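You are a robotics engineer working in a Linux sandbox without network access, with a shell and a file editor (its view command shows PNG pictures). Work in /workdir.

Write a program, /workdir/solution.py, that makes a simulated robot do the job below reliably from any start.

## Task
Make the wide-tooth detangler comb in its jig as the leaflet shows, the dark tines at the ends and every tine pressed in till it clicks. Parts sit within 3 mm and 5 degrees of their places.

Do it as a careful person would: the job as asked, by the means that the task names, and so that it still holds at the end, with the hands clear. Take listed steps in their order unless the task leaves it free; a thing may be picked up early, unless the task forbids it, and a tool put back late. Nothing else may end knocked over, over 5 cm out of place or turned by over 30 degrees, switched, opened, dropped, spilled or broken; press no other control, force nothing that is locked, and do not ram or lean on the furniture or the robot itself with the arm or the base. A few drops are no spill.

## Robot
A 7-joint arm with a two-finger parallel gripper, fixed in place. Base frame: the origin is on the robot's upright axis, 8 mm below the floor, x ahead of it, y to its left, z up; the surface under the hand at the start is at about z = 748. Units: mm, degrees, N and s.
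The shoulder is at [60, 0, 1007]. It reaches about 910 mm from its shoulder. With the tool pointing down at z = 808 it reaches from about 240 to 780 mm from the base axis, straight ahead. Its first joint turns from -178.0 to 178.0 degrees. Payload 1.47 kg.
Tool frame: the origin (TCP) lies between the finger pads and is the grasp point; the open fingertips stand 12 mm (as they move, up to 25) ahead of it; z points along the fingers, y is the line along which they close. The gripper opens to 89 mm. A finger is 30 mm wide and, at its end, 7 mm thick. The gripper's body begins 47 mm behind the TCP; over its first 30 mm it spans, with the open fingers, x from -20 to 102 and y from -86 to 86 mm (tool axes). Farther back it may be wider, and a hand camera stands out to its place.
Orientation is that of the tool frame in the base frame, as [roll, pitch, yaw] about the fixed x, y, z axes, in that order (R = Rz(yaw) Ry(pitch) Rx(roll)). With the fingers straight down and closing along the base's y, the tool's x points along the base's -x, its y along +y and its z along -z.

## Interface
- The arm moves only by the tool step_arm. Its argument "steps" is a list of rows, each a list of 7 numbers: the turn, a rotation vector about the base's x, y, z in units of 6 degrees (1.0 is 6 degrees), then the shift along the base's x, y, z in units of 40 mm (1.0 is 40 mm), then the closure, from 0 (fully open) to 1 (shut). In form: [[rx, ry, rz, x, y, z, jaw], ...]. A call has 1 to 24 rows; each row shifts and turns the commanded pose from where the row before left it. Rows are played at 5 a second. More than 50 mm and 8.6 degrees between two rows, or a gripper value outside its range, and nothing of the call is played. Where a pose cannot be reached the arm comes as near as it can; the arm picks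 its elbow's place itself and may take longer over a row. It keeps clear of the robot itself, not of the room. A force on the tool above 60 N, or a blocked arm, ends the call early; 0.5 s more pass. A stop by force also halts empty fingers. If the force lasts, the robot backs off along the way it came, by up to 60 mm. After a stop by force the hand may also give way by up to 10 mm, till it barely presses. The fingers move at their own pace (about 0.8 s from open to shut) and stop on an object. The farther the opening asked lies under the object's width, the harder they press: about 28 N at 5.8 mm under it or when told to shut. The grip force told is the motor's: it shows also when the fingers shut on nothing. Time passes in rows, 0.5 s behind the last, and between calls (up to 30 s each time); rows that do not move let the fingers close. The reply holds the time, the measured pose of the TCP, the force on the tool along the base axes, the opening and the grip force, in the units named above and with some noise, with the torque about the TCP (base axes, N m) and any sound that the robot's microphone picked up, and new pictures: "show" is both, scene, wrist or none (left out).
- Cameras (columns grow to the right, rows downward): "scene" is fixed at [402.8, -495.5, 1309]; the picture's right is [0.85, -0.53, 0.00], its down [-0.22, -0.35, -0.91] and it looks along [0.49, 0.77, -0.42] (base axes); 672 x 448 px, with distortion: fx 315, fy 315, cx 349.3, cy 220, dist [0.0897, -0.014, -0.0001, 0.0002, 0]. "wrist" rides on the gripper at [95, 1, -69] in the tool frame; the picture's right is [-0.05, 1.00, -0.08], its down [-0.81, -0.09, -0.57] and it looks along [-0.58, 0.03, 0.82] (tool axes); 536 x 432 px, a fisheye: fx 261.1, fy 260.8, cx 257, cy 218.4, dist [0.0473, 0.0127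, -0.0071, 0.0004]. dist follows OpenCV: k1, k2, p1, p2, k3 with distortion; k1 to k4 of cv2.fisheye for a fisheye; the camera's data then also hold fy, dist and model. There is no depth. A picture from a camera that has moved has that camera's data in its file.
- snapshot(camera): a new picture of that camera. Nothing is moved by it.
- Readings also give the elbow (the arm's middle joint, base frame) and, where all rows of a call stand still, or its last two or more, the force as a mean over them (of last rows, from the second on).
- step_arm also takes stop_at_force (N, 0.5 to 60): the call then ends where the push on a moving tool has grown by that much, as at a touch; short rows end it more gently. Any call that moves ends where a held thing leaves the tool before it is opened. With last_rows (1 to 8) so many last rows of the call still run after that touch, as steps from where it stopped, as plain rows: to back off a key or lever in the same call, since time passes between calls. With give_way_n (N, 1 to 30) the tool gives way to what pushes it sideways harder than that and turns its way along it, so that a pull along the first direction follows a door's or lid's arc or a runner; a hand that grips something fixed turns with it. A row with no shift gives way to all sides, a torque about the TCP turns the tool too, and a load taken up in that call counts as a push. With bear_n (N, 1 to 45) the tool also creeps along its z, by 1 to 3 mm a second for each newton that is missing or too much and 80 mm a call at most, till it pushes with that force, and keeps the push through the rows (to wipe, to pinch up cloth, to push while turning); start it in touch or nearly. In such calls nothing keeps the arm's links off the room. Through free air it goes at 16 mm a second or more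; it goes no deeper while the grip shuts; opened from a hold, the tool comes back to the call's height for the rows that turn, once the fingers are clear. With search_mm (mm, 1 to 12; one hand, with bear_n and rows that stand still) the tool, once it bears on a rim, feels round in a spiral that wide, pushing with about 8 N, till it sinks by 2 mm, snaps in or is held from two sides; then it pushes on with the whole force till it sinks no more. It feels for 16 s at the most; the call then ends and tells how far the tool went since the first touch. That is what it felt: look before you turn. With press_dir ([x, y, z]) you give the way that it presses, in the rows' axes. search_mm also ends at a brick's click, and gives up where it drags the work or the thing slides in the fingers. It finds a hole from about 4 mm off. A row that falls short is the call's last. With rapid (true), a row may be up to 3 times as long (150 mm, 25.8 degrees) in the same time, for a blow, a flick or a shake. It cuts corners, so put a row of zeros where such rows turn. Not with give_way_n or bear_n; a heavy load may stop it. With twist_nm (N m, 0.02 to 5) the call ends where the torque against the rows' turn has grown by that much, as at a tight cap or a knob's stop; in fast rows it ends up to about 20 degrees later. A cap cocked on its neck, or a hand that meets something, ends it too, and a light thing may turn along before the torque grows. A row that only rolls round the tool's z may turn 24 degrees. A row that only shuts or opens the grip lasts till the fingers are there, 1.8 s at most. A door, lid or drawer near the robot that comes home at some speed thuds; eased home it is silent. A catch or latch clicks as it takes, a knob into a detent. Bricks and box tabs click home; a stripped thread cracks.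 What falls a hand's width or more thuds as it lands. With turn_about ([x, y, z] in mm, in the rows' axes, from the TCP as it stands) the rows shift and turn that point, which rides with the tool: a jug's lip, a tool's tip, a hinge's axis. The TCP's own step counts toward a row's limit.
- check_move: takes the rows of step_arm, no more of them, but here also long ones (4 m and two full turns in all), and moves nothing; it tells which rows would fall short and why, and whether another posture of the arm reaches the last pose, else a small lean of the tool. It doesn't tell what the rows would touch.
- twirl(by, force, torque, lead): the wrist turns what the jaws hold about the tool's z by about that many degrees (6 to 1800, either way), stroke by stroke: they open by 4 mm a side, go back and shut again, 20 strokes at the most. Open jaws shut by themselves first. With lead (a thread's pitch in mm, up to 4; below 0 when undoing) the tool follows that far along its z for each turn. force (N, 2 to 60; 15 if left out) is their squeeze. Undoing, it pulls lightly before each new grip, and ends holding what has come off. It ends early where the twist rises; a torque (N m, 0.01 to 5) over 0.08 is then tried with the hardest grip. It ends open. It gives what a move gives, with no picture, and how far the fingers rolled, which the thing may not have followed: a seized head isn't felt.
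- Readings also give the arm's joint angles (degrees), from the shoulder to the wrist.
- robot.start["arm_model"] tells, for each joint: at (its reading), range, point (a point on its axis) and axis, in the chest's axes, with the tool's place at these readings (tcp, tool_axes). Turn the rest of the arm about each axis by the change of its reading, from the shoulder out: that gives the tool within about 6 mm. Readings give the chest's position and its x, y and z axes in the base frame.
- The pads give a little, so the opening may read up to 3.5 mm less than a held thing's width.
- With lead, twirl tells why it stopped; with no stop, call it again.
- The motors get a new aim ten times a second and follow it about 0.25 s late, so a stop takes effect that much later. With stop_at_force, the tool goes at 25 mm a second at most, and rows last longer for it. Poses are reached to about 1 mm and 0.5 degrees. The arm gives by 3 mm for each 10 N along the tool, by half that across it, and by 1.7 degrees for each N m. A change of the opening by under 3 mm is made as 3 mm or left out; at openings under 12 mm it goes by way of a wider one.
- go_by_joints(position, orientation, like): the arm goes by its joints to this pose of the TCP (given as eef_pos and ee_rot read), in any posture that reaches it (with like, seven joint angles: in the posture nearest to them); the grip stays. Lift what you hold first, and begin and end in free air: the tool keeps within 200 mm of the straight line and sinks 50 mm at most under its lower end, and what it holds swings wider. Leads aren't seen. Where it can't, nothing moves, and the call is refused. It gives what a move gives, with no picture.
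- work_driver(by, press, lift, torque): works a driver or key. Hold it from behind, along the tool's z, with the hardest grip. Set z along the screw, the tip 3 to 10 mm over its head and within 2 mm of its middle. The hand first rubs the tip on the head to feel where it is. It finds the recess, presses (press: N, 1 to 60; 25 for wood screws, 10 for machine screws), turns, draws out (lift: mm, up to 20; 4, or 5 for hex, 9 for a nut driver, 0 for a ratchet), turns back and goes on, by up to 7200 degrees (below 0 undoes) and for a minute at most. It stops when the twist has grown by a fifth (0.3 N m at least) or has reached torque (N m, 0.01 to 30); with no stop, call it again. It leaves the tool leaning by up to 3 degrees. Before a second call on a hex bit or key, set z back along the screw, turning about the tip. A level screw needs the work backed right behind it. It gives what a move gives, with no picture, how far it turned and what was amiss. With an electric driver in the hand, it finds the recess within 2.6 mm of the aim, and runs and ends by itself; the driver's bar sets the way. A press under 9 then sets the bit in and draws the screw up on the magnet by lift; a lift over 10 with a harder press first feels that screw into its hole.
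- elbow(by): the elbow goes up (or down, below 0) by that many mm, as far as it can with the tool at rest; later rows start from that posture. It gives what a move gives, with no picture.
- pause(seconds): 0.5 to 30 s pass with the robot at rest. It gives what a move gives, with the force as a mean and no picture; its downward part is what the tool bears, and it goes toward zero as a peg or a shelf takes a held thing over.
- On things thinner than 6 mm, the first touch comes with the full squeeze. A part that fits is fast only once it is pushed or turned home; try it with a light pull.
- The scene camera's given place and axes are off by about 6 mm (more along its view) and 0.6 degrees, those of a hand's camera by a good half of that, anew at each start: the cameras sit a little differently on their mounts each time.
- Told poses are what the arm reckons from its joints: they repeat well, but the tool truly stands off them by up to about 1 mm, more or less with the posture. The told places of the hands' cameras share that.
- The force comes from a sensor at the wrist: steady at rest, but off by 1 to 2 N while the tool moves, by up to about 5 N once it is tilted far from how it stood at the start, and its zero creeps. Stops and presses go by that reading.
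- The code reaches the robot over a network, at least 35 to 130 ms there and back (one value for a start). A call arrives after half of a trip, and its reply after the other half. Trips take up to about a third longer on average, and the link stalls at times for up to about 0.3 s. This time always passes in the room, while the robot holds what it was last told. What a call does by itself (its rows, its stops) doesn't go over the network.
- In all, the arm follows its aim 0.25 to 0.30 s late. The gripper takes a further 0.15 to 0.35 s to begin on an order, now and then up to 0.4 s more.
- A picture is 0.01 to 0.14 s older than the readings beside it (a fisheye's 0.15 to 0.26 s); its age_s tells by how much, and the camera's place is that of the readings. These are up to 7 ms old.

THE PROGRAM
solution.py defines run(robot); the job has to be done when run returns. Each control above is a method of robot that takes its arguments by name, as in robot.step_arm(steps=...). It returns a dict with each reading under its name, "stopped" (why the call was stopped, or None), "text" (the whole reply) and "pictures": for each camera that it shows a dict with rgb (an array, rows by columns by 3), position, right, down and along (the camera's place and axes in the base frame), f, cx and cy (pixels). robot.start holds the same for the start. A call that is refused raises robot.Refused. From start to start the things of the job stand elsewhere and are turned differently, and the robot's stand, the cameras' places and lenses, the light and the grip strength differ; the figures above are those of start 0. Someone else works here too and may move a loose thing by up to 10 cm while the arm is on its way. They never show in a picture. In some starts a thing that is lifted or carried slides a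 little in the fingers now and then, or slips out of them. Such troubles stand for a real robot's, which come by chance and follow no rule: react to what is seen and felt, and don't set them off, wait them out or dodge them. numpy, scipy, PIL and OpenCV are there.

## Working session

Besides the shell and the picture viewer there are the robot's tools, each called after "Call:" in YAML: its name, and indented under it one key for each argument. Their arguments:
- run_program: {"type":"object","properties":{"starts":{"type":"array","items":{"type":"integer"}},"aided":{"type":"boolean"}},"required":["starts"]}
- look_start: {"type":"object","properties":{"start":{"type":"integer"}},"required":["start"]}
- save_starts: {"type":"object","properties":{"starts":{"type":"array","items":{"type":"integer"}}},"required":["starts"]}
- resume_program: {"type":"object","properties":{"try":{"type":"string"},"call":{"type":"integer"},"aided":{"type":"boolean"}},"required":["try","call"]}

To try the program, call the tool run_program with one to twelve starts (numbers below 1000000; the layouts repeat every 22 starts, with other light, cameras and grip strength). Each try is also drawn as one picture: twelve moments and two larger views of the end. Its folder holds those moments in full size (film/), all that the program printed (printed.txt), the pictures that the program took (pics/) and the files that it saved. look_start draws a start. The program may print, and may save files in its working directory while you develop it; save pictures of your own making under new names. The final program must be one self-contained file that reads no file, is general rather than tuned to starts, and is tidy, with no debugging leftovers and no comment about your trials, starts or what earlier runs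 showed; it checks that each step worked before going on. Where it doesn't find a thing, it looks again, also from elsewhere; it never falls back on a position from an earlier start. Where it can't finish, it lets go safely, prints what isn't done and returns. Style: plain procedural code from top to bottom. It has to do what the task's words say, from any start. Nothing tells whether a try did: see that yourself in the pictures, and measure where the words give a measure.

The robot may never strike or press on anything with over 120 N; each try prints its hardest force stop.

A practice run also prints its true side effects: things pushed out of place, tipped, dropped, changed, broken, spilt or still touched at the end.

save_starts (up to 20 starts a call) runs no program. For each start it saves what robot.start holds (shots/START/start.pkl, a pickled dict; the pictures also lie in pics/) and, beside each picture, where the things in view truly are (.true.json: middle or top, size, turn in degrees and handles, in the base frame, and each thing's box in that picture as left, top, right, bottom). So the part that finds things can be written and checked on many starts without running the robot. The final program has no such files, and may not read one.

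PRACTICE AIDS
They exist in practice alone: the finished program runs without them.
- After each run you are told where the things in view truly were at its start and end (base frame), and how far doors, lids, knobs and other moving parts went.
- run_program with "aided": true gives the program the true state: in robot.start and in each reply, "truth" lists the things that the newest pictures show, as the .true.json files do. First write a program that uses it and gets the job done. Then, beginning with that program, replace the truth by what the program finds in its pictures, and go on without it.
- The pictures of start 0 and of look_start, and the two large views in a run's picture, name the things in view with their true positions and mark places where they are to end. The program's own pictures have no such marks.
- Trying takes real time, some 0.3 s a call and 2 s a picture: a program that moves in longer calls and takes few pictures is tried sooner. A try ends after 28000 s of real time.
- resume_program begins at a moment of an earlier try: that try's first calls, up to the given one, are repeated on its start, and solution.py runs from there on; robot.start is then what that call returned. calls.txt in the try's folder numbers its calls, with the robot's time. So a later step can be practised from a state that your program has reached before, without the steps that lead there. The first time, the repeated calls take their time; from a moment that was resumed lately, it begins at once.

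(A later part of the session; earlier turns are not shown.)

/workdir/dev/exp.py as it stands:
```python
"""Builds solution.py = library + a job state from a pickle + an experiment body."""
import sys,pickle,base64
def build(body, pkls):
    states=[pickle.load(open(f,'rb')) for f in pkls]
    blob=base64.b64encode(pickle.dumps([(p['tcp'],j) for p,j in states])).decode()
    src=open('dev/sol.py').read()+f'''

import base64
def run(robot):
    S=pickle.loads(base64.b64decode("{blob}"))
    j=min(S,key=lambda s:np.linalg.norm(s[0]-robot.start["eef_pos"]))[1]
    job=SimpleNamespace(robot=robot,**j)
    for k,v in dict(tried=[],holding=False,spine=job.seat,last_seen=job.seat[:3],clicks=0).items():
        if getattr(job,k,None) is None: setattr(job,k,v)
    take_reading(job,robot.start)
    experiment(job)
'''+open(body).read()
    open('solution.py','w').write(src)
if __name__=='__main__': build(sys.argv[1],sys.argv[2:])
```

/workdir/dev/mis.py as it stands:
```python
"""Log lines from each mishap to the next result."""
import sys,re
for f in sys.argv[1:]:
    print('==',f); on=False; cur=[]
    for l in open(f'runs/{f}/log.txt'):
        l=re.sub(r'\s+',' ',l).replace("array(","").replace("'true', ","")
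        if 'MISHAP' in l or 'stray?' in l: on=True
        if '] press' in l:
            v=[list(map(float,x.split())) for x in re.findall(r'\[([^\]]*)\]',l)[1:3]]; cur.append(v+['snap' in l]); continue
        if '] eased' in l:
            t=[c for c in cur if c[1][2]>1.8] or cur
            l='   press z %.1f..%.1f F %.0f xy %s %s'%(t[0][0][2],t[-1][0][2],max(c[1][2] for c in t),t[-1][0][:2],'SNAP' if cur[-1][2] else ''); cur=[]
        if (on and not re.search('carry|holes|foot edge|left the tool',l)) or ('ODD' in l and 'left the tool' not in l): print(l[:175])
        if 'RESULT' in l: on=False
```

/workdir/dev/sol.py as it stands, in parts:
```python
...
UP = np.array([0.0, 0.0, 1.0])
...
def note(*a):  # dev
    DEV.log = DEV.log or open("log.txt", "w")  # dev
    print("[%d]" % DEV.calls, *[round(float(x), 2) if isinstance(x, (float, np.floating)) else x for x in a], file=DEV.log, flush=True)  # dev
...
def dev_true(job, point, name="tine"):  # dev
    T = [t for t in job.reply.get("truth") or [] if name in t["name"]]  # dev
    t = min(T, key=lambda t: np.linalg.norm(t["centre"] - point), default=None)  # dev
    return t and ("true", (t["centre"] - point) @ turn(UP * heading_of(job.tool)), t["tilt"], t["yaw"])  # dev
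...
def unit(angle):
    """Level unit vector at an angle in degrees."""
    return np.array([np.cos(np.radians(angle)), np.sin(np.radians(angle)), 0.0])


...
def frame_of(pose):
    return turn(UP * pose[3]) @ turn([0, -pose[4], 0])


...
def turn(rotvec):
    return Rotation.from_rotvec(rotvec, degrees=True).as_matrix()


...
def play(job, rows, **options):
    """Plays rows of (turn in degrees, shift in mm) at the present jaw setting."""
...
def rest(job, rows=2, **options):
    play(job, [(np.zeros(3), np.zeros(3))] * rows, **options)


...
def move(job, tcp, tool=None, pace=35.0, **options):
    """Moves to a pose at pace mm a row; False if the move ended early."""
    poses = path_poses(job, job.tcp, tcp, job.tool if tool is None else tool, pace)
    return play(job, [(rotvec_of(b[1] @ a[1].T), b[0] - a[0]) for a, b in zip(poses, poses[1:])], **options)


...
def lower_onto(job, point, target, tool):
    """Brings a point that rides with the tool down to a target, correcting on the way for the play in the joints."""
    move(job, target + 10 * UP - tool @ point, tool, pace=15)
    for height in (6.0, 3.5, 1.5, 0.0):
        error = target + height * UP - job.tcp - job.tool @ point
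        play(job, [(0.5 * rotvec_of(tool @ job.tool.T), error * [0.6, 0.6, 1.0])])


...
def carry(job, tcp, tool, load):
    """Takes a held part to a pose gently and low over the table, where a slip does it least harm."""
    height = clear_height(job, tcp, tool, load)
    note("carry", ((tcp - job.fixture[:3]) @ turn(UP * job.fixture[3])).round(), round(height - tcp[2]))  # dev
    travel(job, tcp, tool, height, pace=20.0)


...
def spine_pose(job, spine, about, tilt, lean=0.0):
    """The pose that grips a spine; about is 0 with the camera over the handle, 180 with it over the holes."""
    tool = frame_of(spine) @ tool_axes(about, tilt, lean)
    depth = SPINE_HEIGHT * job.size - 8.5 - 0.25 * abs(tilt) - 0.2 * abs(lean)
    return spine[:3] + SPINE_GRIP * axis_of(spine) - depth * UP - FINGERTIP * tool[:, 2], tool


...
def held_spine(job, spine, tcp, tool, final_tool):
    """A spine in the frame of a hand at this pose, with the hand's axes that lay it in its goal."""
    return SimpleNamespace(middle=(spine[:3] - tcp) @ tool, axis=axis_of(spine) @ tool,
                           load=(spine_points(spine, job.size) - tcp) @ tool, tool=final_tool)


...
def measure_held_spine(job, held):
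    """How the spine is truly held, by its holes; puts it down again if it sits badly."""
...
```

Call:
run_program:
  starts: [17,18,19,20,21,1,12,8]
  aided: true

```text
start 17: the program ran to its end; ended at 604 s after 477 calls; force stops 1, the hardest at 60 N; side effects: none; picture: runs/026_start17/film.png
truly, at the start (base frame, mm): comb spine middle [383.0, 202.0, 756.0], turned 121.0 degrees; end tine middle [641.0, 439.0, 782.0], turned -89.0 degrees; comb tine middle [518.0, 436.0, 780.0], turned -89.0 degrees; comb tine middle [568.0, 37.0, 780.0], turned -89.0 degrees; comb tine middle [600.0, 438.0, 780.0], turned -89.0 degrees; comb tine middle [527.0, 36.0, 780.0], turned -89.0 degrees; comb tine middle [609.0, 38.0, 780.0], turned -89.0 degrees; comb tine middle [650.0, 39.0, 780.0], turned -89.0 degrees; end tine middle [559.0, 437.0, 782.0], turned -89.0 degrees; jojoba roller bottle middle [482.0, -70.0, 775.0], turned -102.0 degrees; lavender roller bottle middle [611.0, -12.0, 775.0], turned -113.0 degrees; rosemary roller bottle middle [571.0, -93.0, 775.0], turned -145.0 degrees; rosehip roller bottle middle [661.0, -89.0, 775.0], turned -116.0 degrees
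truly, at the end (base frame, mm): comb spine middle [584.0, 237.0, 764.0], turned -89.0 degrees; end tine middle [584.0, 225.0, 795.0], turned -75.0 degrees; comb tine middle [582.0, 313.0, 793.0], turned -92.0 degrees; comb tine middle [583.0, 283.0, 793.0], turned -45.0 degrees; comb tine middle [584.0, 239.0, 793.0], turned -12.0 degrees; comb tine middle [582.0, 298.0, 793.0], turned -44.0 degrees; comb tine middle [583.0, 254.0, 793.0], turned -89.0 degrees; comb tine middle [583.0, 269.0, 793.0], turned -132.0 degrees; end tine middle [582.0, 327.0, 795.0], turned 1.0 degrees; comb leaflet middle [841.0, 245.0, 884.0], turned -90.0 degrees; lavender roller bottle middle [611.0, -12.0, 775.0], turned -113.0 degrees; jojoba roller bottle middle [482.0, -70.0, 775.0], turned -102.0 degrees; rosemary roller bottle middle [571.0, -93.0, 775.0], turned -145.0 degrees; rosehip roller bottle middle [661.0, -89.0, 775.0], turned -116.0 degrees
truly, parts that move: dial turns from 0 (shut) to 355 (open) degrees: 0 at the start, 0 to 0 on the way, 0 at the end
done: the spine is in its jig and all eight tines have clicked in

start 18: the program ran to its end; ended at 604 s after 464 calls; force stops 1, the hardest at 60 N; side effects: none; picture: runs/026_start18/film.png
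truly, at the start (base frame, mm): comb spine middle [427.0, 70.0, 753.0], turned 138.0 degrees; end tine middle [621.0, 364.0, 778.0], turned -96.0 degrees; comb tine middle [582.0, 369.0, 776.0], turned -96.0 degrees; comb tine middle [659.0, 360.0, 776.0], turned -96.0 degrees; comb tine middle [576.0, -33.0, 776.0], turned -96.0 degrees; comb tine middle [537.0, -29.0, 776.0], turned -96.0 degrees; comb tine middle [615.0, -38.0, 776.0], turned -96.0 degrees; comb tine middle [654.0, -42.0, 776.0], turned -96.0 degrees; end tine middle [698.0, 355.0, 778.0], turned -96.0 degrees; utensil pot middle [19.0, 453.0, 890.0], turned -87.0 degrees; kitchen timer middle [-2.0, 350.0, 870.0], turned -62.0 degrees; lab beaker middle [-95.0, 407.0, 900.0], turned -174.0 degrees
truly, at the end (base frame, mm): comb spine middle [617.0, 163.0, 760.0], turned -96.0 degrees; end tine middle [627.0, 248.0, 790.0], turned -6.0 degrees; comb tine middle [626.0, 235.0, 788.0], turned -128.0 degrees; comb tine middle [618.0, 165.0, 788.0], turned -17.0 degrees; comb tine middle [621.0, 193.0, 788.0], turned -146.0 degrees; comb tine middle [619.0, 179.0, 788.0], turned -97.0 degrees; comb tine middle [622.0, 207.0, 788.0], turned -146.0 degrees; comb tine middle [624.0, 221.0, 788.0], turned -145.0 degrees; end tine middle [616.0, 151.0, 790.0], turned -140.0 degrees; comb leaflet middle [838.0, 246.0, 868.0], turned -88.0 degrees; lavender roller bottle middle [580.0, -110.0, 776.0], turned -137.0 degrees; jojoba roller bottle middle [465.0, -147.0, 776.0], turned -133.0 degrees; rosehip roller bottle middle [566.0, -192.0, 776.0], turned -95.0 degrees
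tine 8: the part slipped out of the fingers
done: the spine is in its jig and all eight tines have clicked in

start 19: the program ran to its end; ended at 633 s after 497 calls; force stops 0; side effects: none; picture: runs/026_start19/film.png
truly, at the start (base frame, mm): comb spine middle [481.0, 276.0, 743.0], turned 60.0 degrees; end tine middle [665.0, 68.0, 770.0], turned -89.0 degrees; comb tine middle [580.0, 66.0, 768.0], turned -89.0 degrees; comb tine middle [570.0, 466.0, 768.0], turned -89.0 degrees; comb tine middle [656.0, 468.0, 768.0], turned -89.0 degrees; comb tine middle [613.0, 467.0, 768.0], turned -89.0 degrees; comb tine middle [537.0, 65.0, 768.0], turned -89.0 degrees; comb tine middle [622.0, 67.0, 768.0], turned -89.0 degrees; end tine middle [527.0, 465.0, 770.0], turned -89.0 degrees; rosemary roller bottle middle [506.0, -165.0, 761.0], turned -49.0 degrees; green roller ball middle [508.0, -222.0, 747.0], turned -89.0 degrees; jojoba roller bottle middle [545.0, -39.0, 761.0], turned -100.0 degrees; yellow roller ball middle [509.0, -264.0, 747.0], turned -89.0 degrees; lavender roller bottle middle [596.0, -72.0, 761.0], turned -88.0 degrees; rosehip roller bottle middle [673.0, -93.0, 761.0], turned -85.0 degrees; roll-on leaflet middle [854.0, -307.0, 858.0], turned -87.0 degrees
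truly, at the end (base frame, mm): comb spine middle [596.0, 266.0, 751.0], turned -89.0 degrees; end tine middle [594.0, 361.0, 783.0], turned -160.0 degrees; comb tine middle [594.0, 330.0, 781.0], turned -129.0 degrees; comb tine middle [595.0, 300.0, 781.0], turned -169.0 degrees; comb tine middle [596.0, 269.0, 781.0], turned -77.0 degrees; comb tine middle [595.0, 284.0, 781.0], turned -10.0 degrees; comb tine middle [595.0, 315.0, 781.0], turned -89.0 degrees; comb tine middle [594.0, 345.0, 781.0], turned -129.0 degrees; end tine middle [596.0, 254.0, 783.0], turned -89.0 degrees; comb leaflet middle [816.0, 361.0, 858.0], turned -98.0 degrees; jojoba roller bottle middle [545.0, -39.0, 761.0], turned -100.0 degrees; lavender roller bottle middle [596.0, -72.0, 761.0], turned -88.0 degrees
tine 1: the part slipped out of the fingers
done: the spine is in its jig and all eight tines have clicked in

start 20: the program ran to its end; ended at 8155 s after 5906 calls; force stops 0; side effects: comb tooth was dropped, not set down; picture: runs/026_start20/film.png
truly, at the start (base frame, mm): comb spine middle [429.0, 318.0, 741.0], turned -65.0 degrees; end tine middle [715.0, 337.0, 767.0], turned -96.0 degrees; comb tine middle [594.0, 351.0, 765.0], turned -96.0 degrees; comb tine middle [590.0, -51.0, 765.0], turned -96.0 degrees; comb tine middle [674.0, 342.0, 765.0], turned -96.0 degrees; comb tine middle [549.0, -47.0, 765.0], turned -96.0 degrees; comb tine middle [630.0, -56.0, 765.0], turned -96.0 degrees; comb tine middle [670.0, -60.0, 765.0], turned -96.0 degrees; end tine middle [634.0, 346.0, 767.0], turned -96.0 degrees; stirring rod middle [24.0, 459.0, 920.0], turned -67.0 degrees; dial middle [49.0, 343.0, 888.0], turned to 0.0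 degrees (shut 0.0, open 355.0); utensil pot middle [16.0, 479.0, 879.0], turned -67.0 degrees; kitchen timer middle [49.0, 343.0, 857.0], turned -102.0 degrees; lab beaker middle [-72.0, 398.0, 887.0], turned -164.0 degrees; china bowl middle [-140.0, 579.0, 861.0], turned -96.0 degrees
truly, at the end (base frame, mm): comb spine middle [632.0, 146.0, 749.0], turned -96.0 degrees; end tine middle [715.0, 337.0, 767.0], turned -96.0 degrees; comb tine middle [572.0, 209.0, 734.0], turned 8.0 degrees; comb tine middle [637.0, 191.0, 777.0], turned -138.0 degrees; comb tine middle [674.0, 342.0, 765.0], turned -96.0 degrees; comb tine middle [635.0, 177.0, 777.0], turned -96.0 degrees; comb tine middle [638.0, 205.0, 777.0], turned -138.0 degrees; comb tine middle [640.0, 220.0, 777.0], turned -137.0 degrees; end tine middle [642.0, 234.0, 779.0], turned -7.0 degrees; comb leaflet middle [846.0, 91.0, 855.0], turned -98.0 degrees; jojoba roller bottle middle [534.0, -133.0, 764.0], turned -109.0 degrees; lavender roller bottle middle [655.0, -171.0, 764.0], turned -151.0 degrees; rosemary roller bottle middle [504.0, -225.0, 764.0], turned -123.0 degrees
truly, parts that move: dial turns from 0 (shut) to 355 (open) degrees: 0 at the start, 0 to 0 on the way, 0 at the end
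spine: it didn't sink into the jig
tine 2: the part slipped out of the fingers
tine 2: the part slipped out of the fingers
tine 2: the stray tine won't stay where it is laid
tine 2: the stray tine won't stay where it is laid
tine 2: the stray tine won't stay where it is laid
tine 2: the stray tine won't stay where it is laid
tine 2: the stray tine won't stay where it is laid
tine 2: the stray tine won't stay where it is laid
tine 3: the stray tine won't stay where it is laid
tine 3: the stray tine won't stay where it is laid
tine 3: the stray tine won't stay where it is laid
tine 3: the stray tine won't stay where it is laid
tine 3: the stray tine won't stay where it is laid
tine 3: the stray tine won't stay where it is laid
tine 3: the stray tine won't stay where it is laid
tine 3: the stray tine won't stay where it is laid
tine 4: the stray tine won't stay where it is laid
tine 4: the stray tine won't stay where it is laid
tine 4: the stray tine won't stay where it is laid
tine 4: the stray tine won't stay where it is laid
tine 4: the stray tine won't stay where it is laid
tine 4: the stray tine won't stay where it is laid
tine 4: the stray tine won't stay where it is laid
tine 4: the stray tine won't stay where it is laid
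tine 5: the stray tine won't stay where it is laid
tine 5: the stray tine won't stay where it is laid
tine 5: the stray tine won't stay where it is laid
tine 5: the stray tine won't stay where it is laid
tine 5: the stray tine won't stay where it is laid
tine 5: the stray tine won't stay where it is laid
tine 5: the stray tine won't stay where it is laid
tine 5: the stray tine won't stay where it is laid
tine 6: the stray tine won't stay where it is laid
tine 6: the stray tine won't stay where it is laid
tine 6: the stray tine won't stay where it is laid
tine 6: the stray tine won't stay where it is laid
tine 6: the stray tine won't stay where it is laid
keeping the arm's posture: it found no way there; nothing moved
not done: the arm can't get to [586. 180. 806.]; the spine is in the jig, and 3 of 8 tines remain to be fitted

start 21: the program ran to its end; ended at 686 s after 483 calls; force stops 0; side effects: none; picture: runs/026_start21/film.png
truly, at the start (base frame, mm): comb spine middle [447.0, 61.0, 750.0], turned 45.0 degrees; end tine middle [624.0, -85.0, 777.0], turned -97.0 degrees; comb tine middle [589.0, 323.0, 775.0], turned -97.0 degrees; comb tine middle [631.0, 318.0, 775.0], turned -97.0 degrees; comb tine middle [582.0, -80.0, 775.0], turned -97.0 degrees; comb tine middle [541.0, -75.0, 775.0], turned -97.0 degrees; comb tine middle [672.0, 312.0, 775.0], turned -97.0 degrees; comb tine middle [666.0, -90.0, 775.0], turned -97.0 degrees; end tine middle [714.0, 307.0, 777.0], turned -97.0 degrees; kitchen timer middle [46.0, 332.0, 866.0], turned -62.0 degrees
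truly, at the end (base frame, mm): comb spine middle [627.0, 117.0, 758.0], turned -97.0 degrees; end tine middle [638.0, 209.0, 790.0], turned 174.0 degrees; comb tine middle [631.0, 149.0, 788.0], turned -48.0 degrees; comb tine middle [629.0, 134.0, 788.0], turned -18.0 degrees; comb tine middle [635.0, 179.0, 788.0], turned -138.0 degrees; comb tine middle [633.0, 164.0, 788.0], turned -97.0 degrees; comb tine middle [627.0, 119.0, 788.0], turned -51.0 degrees; comb tine middle [636.0, 194.0, 788.0], turned -97.0 degrees; end tine middle [626.0, 105.0, 790.0], turned -83.0 degrees; comb leaflet middle [850.0, 163.0, 863.0], turned -96.0 degrees; jojoba roller bottle middle [504.0, -124.0, 772.0], turned -106.0 degrees; lavender roller bottle middle [576.0, -155.0, 772.0], turned -156.0 degrees
tine 5: the part slipped out of the fingers
tine 7: it slid in the fingers
done: the spine is in its jig and all eight tines have clicked in

start 1: the program ran to its end; ended at 442 s after 351 calls; force stops 0; side effects: none; picture: runs/026_start1/film.png
truly, at the start (base frame, mm): comb spine middle [574.0, -6.0, 748.0], turned -164.0 degrees; end tine middle [767.0, 31.0, 776.0], turned -8.0 degrees; comb tine middle [371.0, 85.0, 774.0], turned -8.0 degrees; comb tine middle [773.0, 75.0, 774.0], turned -8.0 degrees; comb tine middle [389.0, 219.0, 774.0], turned -8.0 degrees; comb tine middle [377.0, 130.0, 774.0], turned -8.0 degrees; comb tine middle [779.0, 120.0, 774.0], turned -8.0 degrees; comb tine middle [785.0, 164.0, 774.0], turned -8.0 degrees; end tine middle [383.0, 174.0, 776.0], turned -8.0 degrees; dial middle [386.0, -420.0, 893.0], turned to 0.0 degrees (shut 0.0, open 355.0); kitchen timer middle [386.0, -420.0, 863.0],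 turned -32.0 degrees; stirring rod middle [258.0, -415.0, 917.0], turned 13.0 degrees; utensil pot middle [239.0, -420.0, 880.0], turned 13.0 degrees
truly, at the end (base frame, mm): comb spine middle [577.0, 124.0, 756.0], turned -8.0 degrees; end tine middle [479.0, 138.0, 790.0], turned 53.0 degrees; comb tine middle [511.0, 134.0, 788.0], turned 34.0 degrees; comb tine middle [543.0, 129.0, 788.0], turned 95.0 degrees; comb tine middle [495.0, 136.0, 788.0], turned -50.0 degrees; comb tine middle [527.0, 131.0, 788.0], turned 33.0 degrees; comb tine middle [559.0, 127.0, 788.0], turned 112.0 degrees; comb tine middle [574.0, 125.0, 788.0], turned 111.0 degrees; end tine middle [591.0, 123.0, 790.0], turned -19.0 degrees; comb leaflet middle [565.0, 350.0, 863.0], turned -14.0 degrees; lavender roller bottle middle [866.0, 145.0, 768.0], turned -15.0 degrees; jojoba roller bottle middle [858.0, -11.0, 768.0], turned -22.0 degrees; rosemary roller bottle middle [930.0, 40.0, 768.0], turned -29.0 degrees
truly, parts that move: dial turns from 0 (shut) to 355 (open) degrees: 0 at the start, 0 to 0 on the way, 0 at the end
done: the spine is in its jig and all eight tines have clicked in

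start 12: the program ran to its end; ended at 507 s after 434 calls; force stops 0; side effects: none; picture: runs/026_start12/film.png
truly, at the start (base frame, mm): comb spine middle [284.0, 197.0, 753.0], turned 67.0 degrees; end tine middle [338.0, 169.0, 779.0], turned -3.0 degrees; comb tine middle [330.0, 44.0, 777.0], turned -3.0 degrees; comb tine middle [333.0, 85.0, 777.0], turned -3.0 degrees; comb tine middle [335.0, 127.0, 777.0], turned -3.0 degrees; comb tine middle [730.0, 20.0, 777.0], turned -3.0 degrees; comb tine middle [735.0, 104.0, 777.0], turned -3.0 degrees; comb tine middle [737.0, 146.0, 777.0], turned -3.0 degrees; end tine middle [732.0, 62.0, 779.0], turned -3.0 degrees; comb leaflet middle [606.0, 332.0, 865.0], turned 6.0 degrees
truly, at the end (base frame, mm): comb spine middle [533.0, 95.0, 761.0], turned -3.0 degrees; end tine middle [441.0, 101.0, 792.0], turned -47.0 degrees; comb tine middle [486.0, 98.0, 790.0], turned -4.0 degrees; comb tine middle [471.0, 99.0, 790.0], turned -46.0 degrees; comb tine middle [456.0, 100.0, 790.0], turned -47.0 degrees; comb tine middle [530.0, 96.0, 790.0], turned 41.0 degrees; comb tine middle [515.0, 96.0, 790.0], turned -47.0 degrees; comb tine middle [501.0, 97.0, 790.0], turned -47.0 degrees; end tine middle [545.0, 95.0, 792.0], turned -4.0 degrees; comb leaflet middle [606.0, 332.0, 865.0], turned 6.0 degrees; jojoba roller bottle middle [788.0, -31.0, 774.0], turned 60.0 degrees; lavender roller bottle middle [832.0, 25.0, 774.0], turned -64.0 degrees; rosemary roller bottle middle [878.0, 52.0, 774.0], turned 16.0 degrees; rosehip roller bottle middle [897.0, 116.0, 774.0], turned 51.0 degrees
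done: the spine is in its jig and all eight tines have clicked in

start 8: the program ran to its end; ended at 571 s after 516 calls; force stops 1, the hardest at 60 N; side effects: none; picture: runs/026_start8/film.png
truly, at the start (base frame, mm): comb spine middle [40.0, -465.0, 751.0], turned -67.0 degrees; end tine middle [532.0, -473.0, 777.0], turned -166.0 degrees; comb tine middle [522.0, -434.0, 775.0], turned -166.0 degrees; comb tine middle [542.0, -512.0, 775.0], turned -166.0 degrees; comb tine middle [552.0, -552.0, 775.0], turned -166.0 degrees; comb tine middle [135.0, -533.0, 775.0], turned -166.0 degrees; comb tine middle [155.0, -612.0, 775.0], turned -166.0 degrees; comb tine middle [165.0, -651.0, 775.0], turned -166.0 degrees; end tine middle [145.0, -572.0, 777.0], turned -166.0 degrees; stirring rod middle [421.0, 76.0, 928.0], turned -149.0 degrees; utensil pot middle [439.0, 86.0, 888.0], turned -149.0 degrees
truly, at the end (base frame, mm): comb spine middle [343.0, -542.0, 759.0], turned -166.0 degrees; end tine middle [429.0, -520.0, 789.0], turned -77.0 degrees; comb tine middle [415.0, -524.0, 787.0], turned -166.0 degrees; comb tine middle [359.0, -538.0, 787.0], turned -72.0 degrees; comb tine middle [345.0, -541.0, 787.0], turned -166.0 degrees; comb tine middle [373.0, -534.0, 787.0], turned -123.0 degrees; comb tine middle [387.0, -531.0, 787.0], turned 150.0 degrees; comb tine middle [401.0, -527.0, 787.0], turned 151.0 degrees; end tine middle [332.0, -545.0, 789.0], turned -166.0 degrees; comb leaflet middle [314.0, -787.0, 867.0], turned -171.0 degrees; lavender roller bottle middle [47.0, -660.0, 775.0], turned 135.0 degrees; jojoba roller bottle middle [4.0, -565.0, 775.0], turned -125.0 degrees
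done: the spine is in its jig and all eight tines have clicked in
```

```bash
cd /workdir && python3 dev/mis.py 026_start20 | cut -c1-165 | head -70; tail -22 runs/026_start20/log.txt | cut -c1-260
```

```text
== 026_start20
[98] MISHAP it didn't sink into the jig [ 5. 49. 55.] 
[104] follow 8.0 8 6.22 
[104] spine grip (22.520776470364055, 0, 0.0, 0.0) 
[108] follow 8.0 8 6.34 
[108] over spine [584.02 154.58 750.89 83.61 -0.02] ([-0.58, -0.04, -9.89]), 0, -97.0) 
[112] gap 15.5 15.29 [0.66 0.14 0.51] 24.7 
[113] follow 8.0 6 6.2 
[113] held spine [ 0.09 0.33 -0.03] [ 0.32 -0.04] -0.14 ([-0.36, -0. , -0.65]), 1, -97.0) 
[116] follow 8.0 6 6.2 
[116] held spine [ 0.16 -0.16 0.02] [-0.02 -0.09] -0.13 ([-0.02, -0.08, -1.06]), 1, -97.0) 
[124] spine down 8.44 [0.3 0.1 0.5] [0, 0] 
[130] spine down 8.18 [ 0. -0.2 0.6] [1, 0] 
[136] spine down 7.51 [-0.6 -0.1 -0.1] [2, 0] 
[142] spine down 8.04 [-0.2 -0.1 0.2] [3, 0] 
[148] spine down 8.04 [0. 0.2 0.3] [4, 0] 
[154] spine down 8.16 [0.5 0.3 0.3] [5, 0] 
[160] spine down 2.01 [0.1 3. 1. ] [6, 0] 
[167] follow 8.0 8 6.83 
[174] spine off [-0.08 -0.11 0.9 ] [-0.02 0.06] 
[174] RESULT spine 
[228] MISHAP the part slipped out of the fingers [71. 49. 79.] 
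[233] stray? [145. 52. 5.] 
[240] fit tine light [128.89 56.86 28.92] [ 3.5 -89.44] level 0.38 ([-0.08, -0.22, 0.07]), 0, -109.0) 
[240] contrast 1.37 [477. 849.] 
[240] flat ease -247.95 
[240] loose grip 5.0 (0, 22.135987551901472, 21, 0, 0, 6.0, 19.9) 
   press z 8.4..-5.0 F 0 xy [-0.75, 0.04] 
[262] gap 8.6 8.75 [0.53 0.11 0.33] 25.4 
[271] STRAIGHTEN [-27.0, 75.4, 73.0, 62.4, -19.9, 99.5, -107.8] 
[273] to [23.0, 10.6, -1.6, 83.6, 0.2, 85.7, 89.8] 
[275] stray? [59. 73. 5.] 
[282] fit tine light [59.65 72.86 4.37] [56.22 -0.01] level 0.33 ([-0.39, 1.56, -0.38]), 90, 50.0) 
[282] contrast 1.38 [ 885. 1324.] 
[282] flat ease 14.96 
   press z -0.9..-0.9 F 4 xy [-0.08, -0.12] 
[300] ground 0.02 
[301] gap 8.3 8.75 [0.6 1.08 0.17] 24.8 
[305] ODD 402.9 ['out of reach, approached as far as the arm can: row 14 (row 14: joint 7 at its end (1 is at the shoulder); short by 1.0 mm and 7.0 degrees)'] [-8.0
[306] MISHAP the part slipped out of the fingers [83. 52. 75.] 
[308] STRAIGHTEN [-46.8, 90.2, 100.6, 112.0, -90.6, 78.8, 12.3] 
[310] to [25.7, 22.9, -2.7, 66.7, 1.0, 90.6, 89.4] 
[312] stray? [77. 56. 5.] 
[319] fit tine light [78.74 55.14 4.4 ] [-30.74 -0.26] level 0.32 ([ 0.03, -0.37, -0.41]), 90, 143.0) 
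[319] contrast 1.46 [ 916. 1253.] 
[319] flat ease -27.25 
[319] loose grip 11.09 (0, 14.08653753302821, 21, 0, 0, 3.3, 4.2) 
   press z -0.8..-0.8 F 3 xy [-0.37, -0.06] 
[339] gap 8.3 8.75 [0.35 0.59 0.45] 25.0 
[351] stray? [58. 72. 5.] 
[358] fit tine light [59.49 73.75 4.37] [57.28 -0.3 ] level 0.35 ([ 0.24, -0.7 , -0.38]), 90, -130.0) 
[358] contrast 1.38 [ 847. 1332.] 
[358] flat ease 14.23 
[358] loose grip 9.09 (0, 22.135987551901472, 21, 0, 0, 3.3, 4.1) 
   press z -0.6..-0.6 F 3 xy [0.32, -0.66] 
[378] gap 8.3 8.75 [0.28 0.67 0.23] 24.8 
[389] stray? [59. 73. 5.] 
[396] fit tine light [60.74 74.25 4.36] [56.41 -0.41] level 0.34 ([ 0.22, -0.24, -0.37]), 90, -130.0) 
[396] contrast 1.39 [ 863. 1328.] 
[396] flat ease 13.92 
[396] loose grip 10.09 (0, 31.19161882313389, 21, 0, 0, 3.3, 4.0) 
   press z -0.6..-0.6 F 4 xy [0.34, -0.22] 
[416] gap 8.3 8.75 [0.32 0.74 0.46] 24.7 
[427] stray? [59. 73. 5.] 
[434] fit tine light [60.31 74.33 4.34] [36.2 -0.16] level 0.33 ([ 0.55, 0.25, -0.35]), 90, -150.0) 
[434] contrast 1.41 [ 875. 1327.] 
[434] flat ease 14.59 
[434] loose grip 11.09 (0, 14.08653753302821, 21, 0, 0, 3.3, 4.1) 
   press z -0.6..-0.6 F 4 xy [-0.77, 0.17] 
[454] gap 8.3 8.75 [0.34 0.5 0.41] 24.7 
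[5864] MISHAP the stray tine won't stay where it is laid [ 61. 103. 147.]
[5868] stray? [ 59. 109.   5.]
[5875] fit tine light [ 58.68 109.11   4.37] [196.11  -0.34] level 0.35 ('true', array([ 0.13, -0.47, -0.38]), 90, -170.0)
[5875] contrast 1.51 [ 944. 1258.]
[5875] flat ease 14.02
[5885]    press [0.49 0.18 7.92] [0. 0. 0.] 20.5 
[5886]    press [0.6  0.09 7.02] [ 0.47  0.04 -0.03] 20.5 
[5887]    press [-0.62 -0.75  4.92] [-0.08 -0.42  0.17] 20.5 
[5888]    press [0.02 0.73 3.52] [ 0.21 -0.39  0.57] 20.5 
[5889]    press [-0.12  0.21  1.42] [ 0.   -0.31 -0.03] 20.5 
[5890]    press [0.08 0.23 0.32] [ 0.32 -0.48 -0.23] 20.5 
[5891]    press [-0.67 -0.26 -0.38] [ 0.5  -0.26  0.77] 20.5 
[5892]    press [-0.4  -0.93 -0.48] [-1.88  1.29  5.37] 20.5 
[5893]    eased [0.41 0.37 0.37] 0.48 0.0
[5893] ground 0.47
[5894] gap 8.3 8.75 [ 0.55 -1.27 -0.09] 24.4
[5895] carry [29. 50. 76.] 0
[5898] ODD 8143.2 ['out of reach, approached as far as the arm can: row 2 (row 2: the arm is stretched; short by 3.0 mm and 6.0 degrees)'] [31.1, 79.2, -15.9, 22.0, 173.9, -86.3, -72.4] 8.3
[5899] ODD 8144.0 ['out of reach, approached as far as the arm can: row 1 (row 1: the arm is stretched; short by 3.0 mm and 5.0 degrees)'] [31.3, 78.3, -15.6, 23.7, 173.7, -85.7, -71.3] 8.3
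[5900] ODD 8145.5 ['out of reach, approached as far as the arm can: row 4 (row 4: joint 6 at its end (1 is at the shoulder); short by 18.0 mm and 1.0 degrees)'] [29.3, 73.2, -3.8, 22.8, 162.3, -90.8, -70.5] 8.3
[5901] ODD 8146.3 ['out of reach, approached as far as the arm can: row 1 (row 1: the arm is stretched; short by 17.0 mm and 5.0 degrees)'] [29.2, 73.5, -4.0, 22.8, 162.6, -90.8, -69.9] 8.3
[5905] ODD 8155.2 ['out of reach, approached as far as the arm can: row 3 (row 3: joint 6 at its end (1 is at the shoulder); short by 18.0 mm and 1.0 degrees)'] [26.0, 69.3, 13.9, 27.2, 146.3, -92.3, -65.4] 16.6Traceback (most recent call last):
  File "/workdir/dev/mis.py", line 13, in <module>
    if (on and not re.search('carry|holes|foot edge|left the tool',l)) or ('ODD' in l and 'left the tool' not in l): print(l[:175])
                                                                                                                     ~~~~~^^^^^^^^^
BrokenPipeError: [Errno 32] Broken pipe
```

```bash
cd /workdir && for s in 17 18 8; do echo == $s; grep -B5 -A3 -E "ODD.*force" runs/026_start$s/log.txt | cut -c1-250; done; grep -h "spine off\|inspect" runs/026*/log.txt; for s in 17 18 19 20 21 1 12 8; do grep "spine down" runs/026_start$s/log.txt | awk '{printf "%s ", $4}'; echo; done; grep -E "over spine|held spine" runs/026_start20/log.txt
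```

```text
== 17
[118]    press [ 0.15 -0.    4.61] [-0.17 -0.11  7.31] 0.0 
[119]    press [ 0.08 -0.44  4.52] [-0.27  0.1   9.61] 0.0 
[120]    press [ 0.63 -0.4   3.94] [ 0.03  0.09 11.71] 0.0 
[121]    press [-0.18 -0.1   3.47] [-0.16  0.29 13.61] 0.0 
[122]    press [ 0.11 -0.45  3.07] [-0.07 -0.11 15.31] 0.0 
[123] ODD 187.0 ['stopped in row 1: the force on the tool passed its limit at 60 N (the readings are from after the stop); the commanded pose is now the measured one'] [59.6, 39.4, -36.8, 89.0, 26.2, 59.8, 104.5] 8.7
[123]    press [-0.72  0.6   0.68] [-0.28 -0.4   1.31] 8.7 snap
[124]    eased [ 0.44 -0.13  1.74] -4.59 3.91
[124] RESULT 0 0 [59.6, 39.5, -36.8, 89.0, 26.2, 59.8, 104.6]
== 18
[447]    press [ 0.42 -0.18  4.17] [-0.09  0.26  7.32] 0.0 
[448]    press [ 0.96 -0.17  4.08] [0.13 0.09 9.62] 0.0 
[449]    press [-0.84  0.08  3.5 ] [-0.18  0.15 10.92] 0.0 
[450]    press [ 0.47 -0.01  3.2 ] [-0.21  0.45 12.82] 0.0 
[451]    press [-0.28 -0.68  2.53] [ 0.08  0.58 14.82] 0.0 
[452] ODD 586.1 ['stopped in row 1: the force on the tool passed its limit at 60 N (the readings are from after the stop); the commanded pose is now the measured one'] [21.3, 26.7, -7.9, 102.7, 5.1, 50.1, 107.7] 0.0
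[452]    press [-0.36  0.96 -0.77] [-0.26 -0.06  0.72] 0.0 snap
[453]    eased [-0.03 -0.37  0.76] -4.25 5.02
[453] RESULT 7 1 [21.3, 26.7, -7.9, 102.7, 5.1, 50.1, 107.7]
== 8
[315]    press [-0.75 -0.17  4.25] [-0.58  0.11 13.32] 0.0 
[316]    press [-0.58 -0.14  3.87] [-0.8   0.47 15.32] 0.0 
[317]    press [-0.27 -0.57  3.77] [-0.94  0.3  16.92] 0.0 
[318]    press [-0.15 -0.32  3.58] [-0.87  0.59 19.52] 0.0 
[319]    press [-0.05  0.02  3.19] [-0.8   0.47 21.32] 0.0 
[320] ODD 365.2 ['stopped in row 1: the force on the tool passed its limit at 60 N (the readings are from after the stop); the commanded pose is now the measured one'] [-36.6, 39.5, -31.0, 88.5, 23.1, 57.8, 91.6] 0.0
[320]    press [-0.17  1.09 -0.1 ] [0.61 0.32 1.22] 0.0 snap
[321]    eased [0.41 0.33 1.28] -4.92 5.02
[321] RESULT 4 0 [-36.6, 39.5, -31.0, 88.4, 23.2, 57.8, 91.6]
[62] spine off [-0.15  0.09  0.47] [0.21 0.06]
[351] inspect []
[64] spine off [ 0.86 -0.23  0.73] [-0.04 -0.09]
[434] inspect []
[60] spine off [ 0.52 -0.21  0.67] [-0.02  0.14]
[477] inspect []
[60] spine off [-0.19  0.01  1.13] [-0.07 -0.2 ]
[464] inspect []
[100] spine off [0.79 0.43 0.97] [0.02 0.18]
[497] inspect []
[174] spine off [-0.08 -0.11  0.9 ] [-0.02  0.06]
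[59] spine off [-0.07 -0.13  1.36] [-0.08 -0.09]
[483] inspect []
[62] spine off [ 0.24 -0.33  1.08] [0.15 0.11]
[516] inspect []
1.7 
1.24 
6.08 6.12 6.15 6.7 6.54 5.97 6.37 2.65 
11.23 8.9 8.3 8.3 8.29 10.61 4.05 4.25 11.35 8.44 8.18 7.51 8.04 8.04 8.16 2.01 
0.86 
1.01 
2.27 
2.1 
[26] over spine [428.47 317.84 750.68 115.5   -0.06] ('true', array([-0.08, -0.54, -9.68]), 0, -65.0)
[31] held spine [ 0.21 -0.11 -0.19] [-0.11  0.43] 0.03 ('true', array([-0.33, -0.62, -0.44]), 0, -65.0)
[36] held spine [ 3.42  0.24 -2.29] [ 0.23 -1.4 ] -1.37 ('true', array([ 2.18, -0.48, -3.45]), 0, -96.0)
[108] over spine [584.02 154.58 750.89  83.61  -0.02] ('true', array([-0.58, -0.04, -9.89]), 0, -97.0)
[113] held spine [ 0.09  0.33 -0.03] [ 0.32 -0.04] -0.14 ('true', array([-0.36, -0.  , -0.65]), 1, -97.0)
[116] held spine [ 0.16 -0.16  0.02] [-0.02 -0.09] -0.13 ('true', array([-0.02, -0.08, -1.06]), 1, -97.0)
```

```bash
cd /workdir && cat > dev/x_seat.py <<'E'
def experiment(job):
    job.spine=None
    tcp,tool=spine_pose(job,job.seat,0,0)
    held=held_spine(job,job.seat,tcp,tool,tool)
    for off in ((0,0,0),(1.8,0,0),(-1.8,0,0),(0,1.3,0),(1,-1.3,0),(-1,1,0.6),(1.5,1.5,-0.6),(-3,0,0),(3,0,0),(0,0,1.2)):
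        held=measure_held_spine(job,held)
        target=job.seat[:3]+frame_of(job.seat)@[off[0],off[1],0]; tool=turn(UP*off[2])@held.tool
        carry(job,target+14*UP-tool@held.middle,tool,held.load)
        lower_onto(job,held.middle,target+11*UP,tool)
        move(job,job.tcp-20*UP,pace=1.5,stop_at_force=4)
        st=lambda:((job.tcp+job.tool@held.middle-job.seat[:3])@frame_of(job.seat),job.force@frame_of(job.seat),job.reply['time'])
        note("TRY",off,st())
        for radius in (2.2,3.6):
            if st()[0][2]<2.2: break
            pts=[radius*min(1,k/3,(23-k)/3)*unit(36*k) for k in range(24)]
            play(job,[(np.zeros(3),d) for d in np.diff(pts,axis=0)],bear_n=4)
            note("   wiggled",radius,st())
        rest(job,show="wrist"); note("   truth",dev_true(job,job.seat[:3]-9.2*job.size*UP,"spine"),st())
        move(job,job.tcp+16*UP,pace=4)
E
python3 dev/exp.py dev/x_seat.py runs/026_start20/p116.pkl; python3 - <<'E'
import pickle
d=pickle.load(open('/workdir/shots/0/start.pkl','rb')); print(d['arm_model'])
E
```

```text
{'at': [40.92, 2.07, 1.78, 106.69, -0.07, 71.21, -137.3], 'range': [[-175.0, 175.0], [-116.0, 118.0], [-175.0, 175.0], [-3.0, 181.0], [-175.0, 175.0], [-95.0, 178.0], [-175.0, 175.0]], 'point': [[60.0, 0.0, 0.0], [60.0, 0.0, 0.0], [68.0, 6.9, 292.8], [106.6, 42.5, 290.9], [363.2, 279.4, 254.1], [363.2, 279.4, 254.1], [419.1, 331.0, 157.1]], 'axis': [[0.0, 0.0, 1.0], [-0.655, 0.7557, 0.0], [0.0273, 0.0237, 0.9993], [-0.6781, 0.735, 0.0011], [0.6956, 0.6423, -0.3217], [-0.6784, 0.7347, 0.0], [0.0003, 0.0002, -1.0]], 'slides': [False, False, False, False, False, False, False], 'tcp': [419.1, 331.0, 7.3], 'tool_axes': [[-1.0, -0.0002, -0.0003], [-0.0002, 1.0, 0.0002], [0.0003, 0.0002, -1.0]]}
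```

Call:
resume_program:
  try: "026_start20"
  call: 116
  aided: true

```text
start 20: the program ran to its end; ended at 305 s after 110 calls; force stops 0; side effects: comb spine is still touched; picture: runs/027_start20/film.png
truly, at the start (base frame, mm): comb spine middle [429.0, 318.0, 741.0], turned -65.0 degrees; end tine middle [715.0, 337.0, 767.0], turned -96.0 degrees; comb tine middle [594.0, 351.0, 765.0], turned -96.0 degrees; comb tine middle [590.0, -51.0, 765.0], turned -96.0 degrees; comb tine middle [674.0, 342.0, 765.0], turned -96.0 degrees; comb tine middle [549.0, -47.0, 765.0], turned -96.0 degrees; comb tine middle [630.0, -56.0, 765.0], turned -96.0 degrees; comb tine middle [670.0, -60.0, 765.0], turned -96.0 degrees; end tine middle [634.0, 346.0, 767.0], turned -96.0 degrees; stirring rod middle [24.0, 459.0, 920.0], turned -67.0 degrees; dial middle [49.0, 343.0, 888.0], turned to 0.0 degrees (shut 0.0, open 355.0); utensil pot middle [16.0, 479.0, 879.0], turned -67.0 degrees; kitchen timer middle [49.0, 343.0, 857.0], turned -102.0 degrees; lab beaker middle [-72.0, 398.0, 887.0], turned -164.0 degrees; china bowl middle [-140.0, 579.0, 861.0], turned -96.0 degrees
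truly, at the end (base frame, mm): comb spine middle [632.0, 144.0, 773.0], turned -95.0 degrees; comb tine middle [594.0, 351.0, 765.0], turned -96.0 degrees; comb tine middle [590.0, -51.0, 765.0], turned -96.0 degrees; comb tine middle [674.0, 342.0, 765.0], turned -96.0 degrees; comb tine middle [549.0, -47.0, 765.0], turned -96.0 degrees; comb tine middle [630.0, -56.0, 765.0], turned -96.0 degrees; comb tine middle [670.0, -60.0, 765.0], turned -96.0 degrees; end tine middle [634.0, 346.0, 767.0], turned -96.0 degrees; comb leaflet middle [846.0, 91.0, 855.0], turned -98.0 degrees; jojoba roller bottle middle [534.0, -133.0, 764.0], turned -109.0 degrees; lavender roller bottle middle [655.0, -171.0, 764.0], turned -151.0 degrees; rosemary roller bottle middle [504.0, -225.0, 764.0], turned -123.0 degrees
truly, parts that move: dial turns from 0 (shut) to 355 (open) degrees: 0 at the start, 0 to 0 on the way, 0 at the end
```

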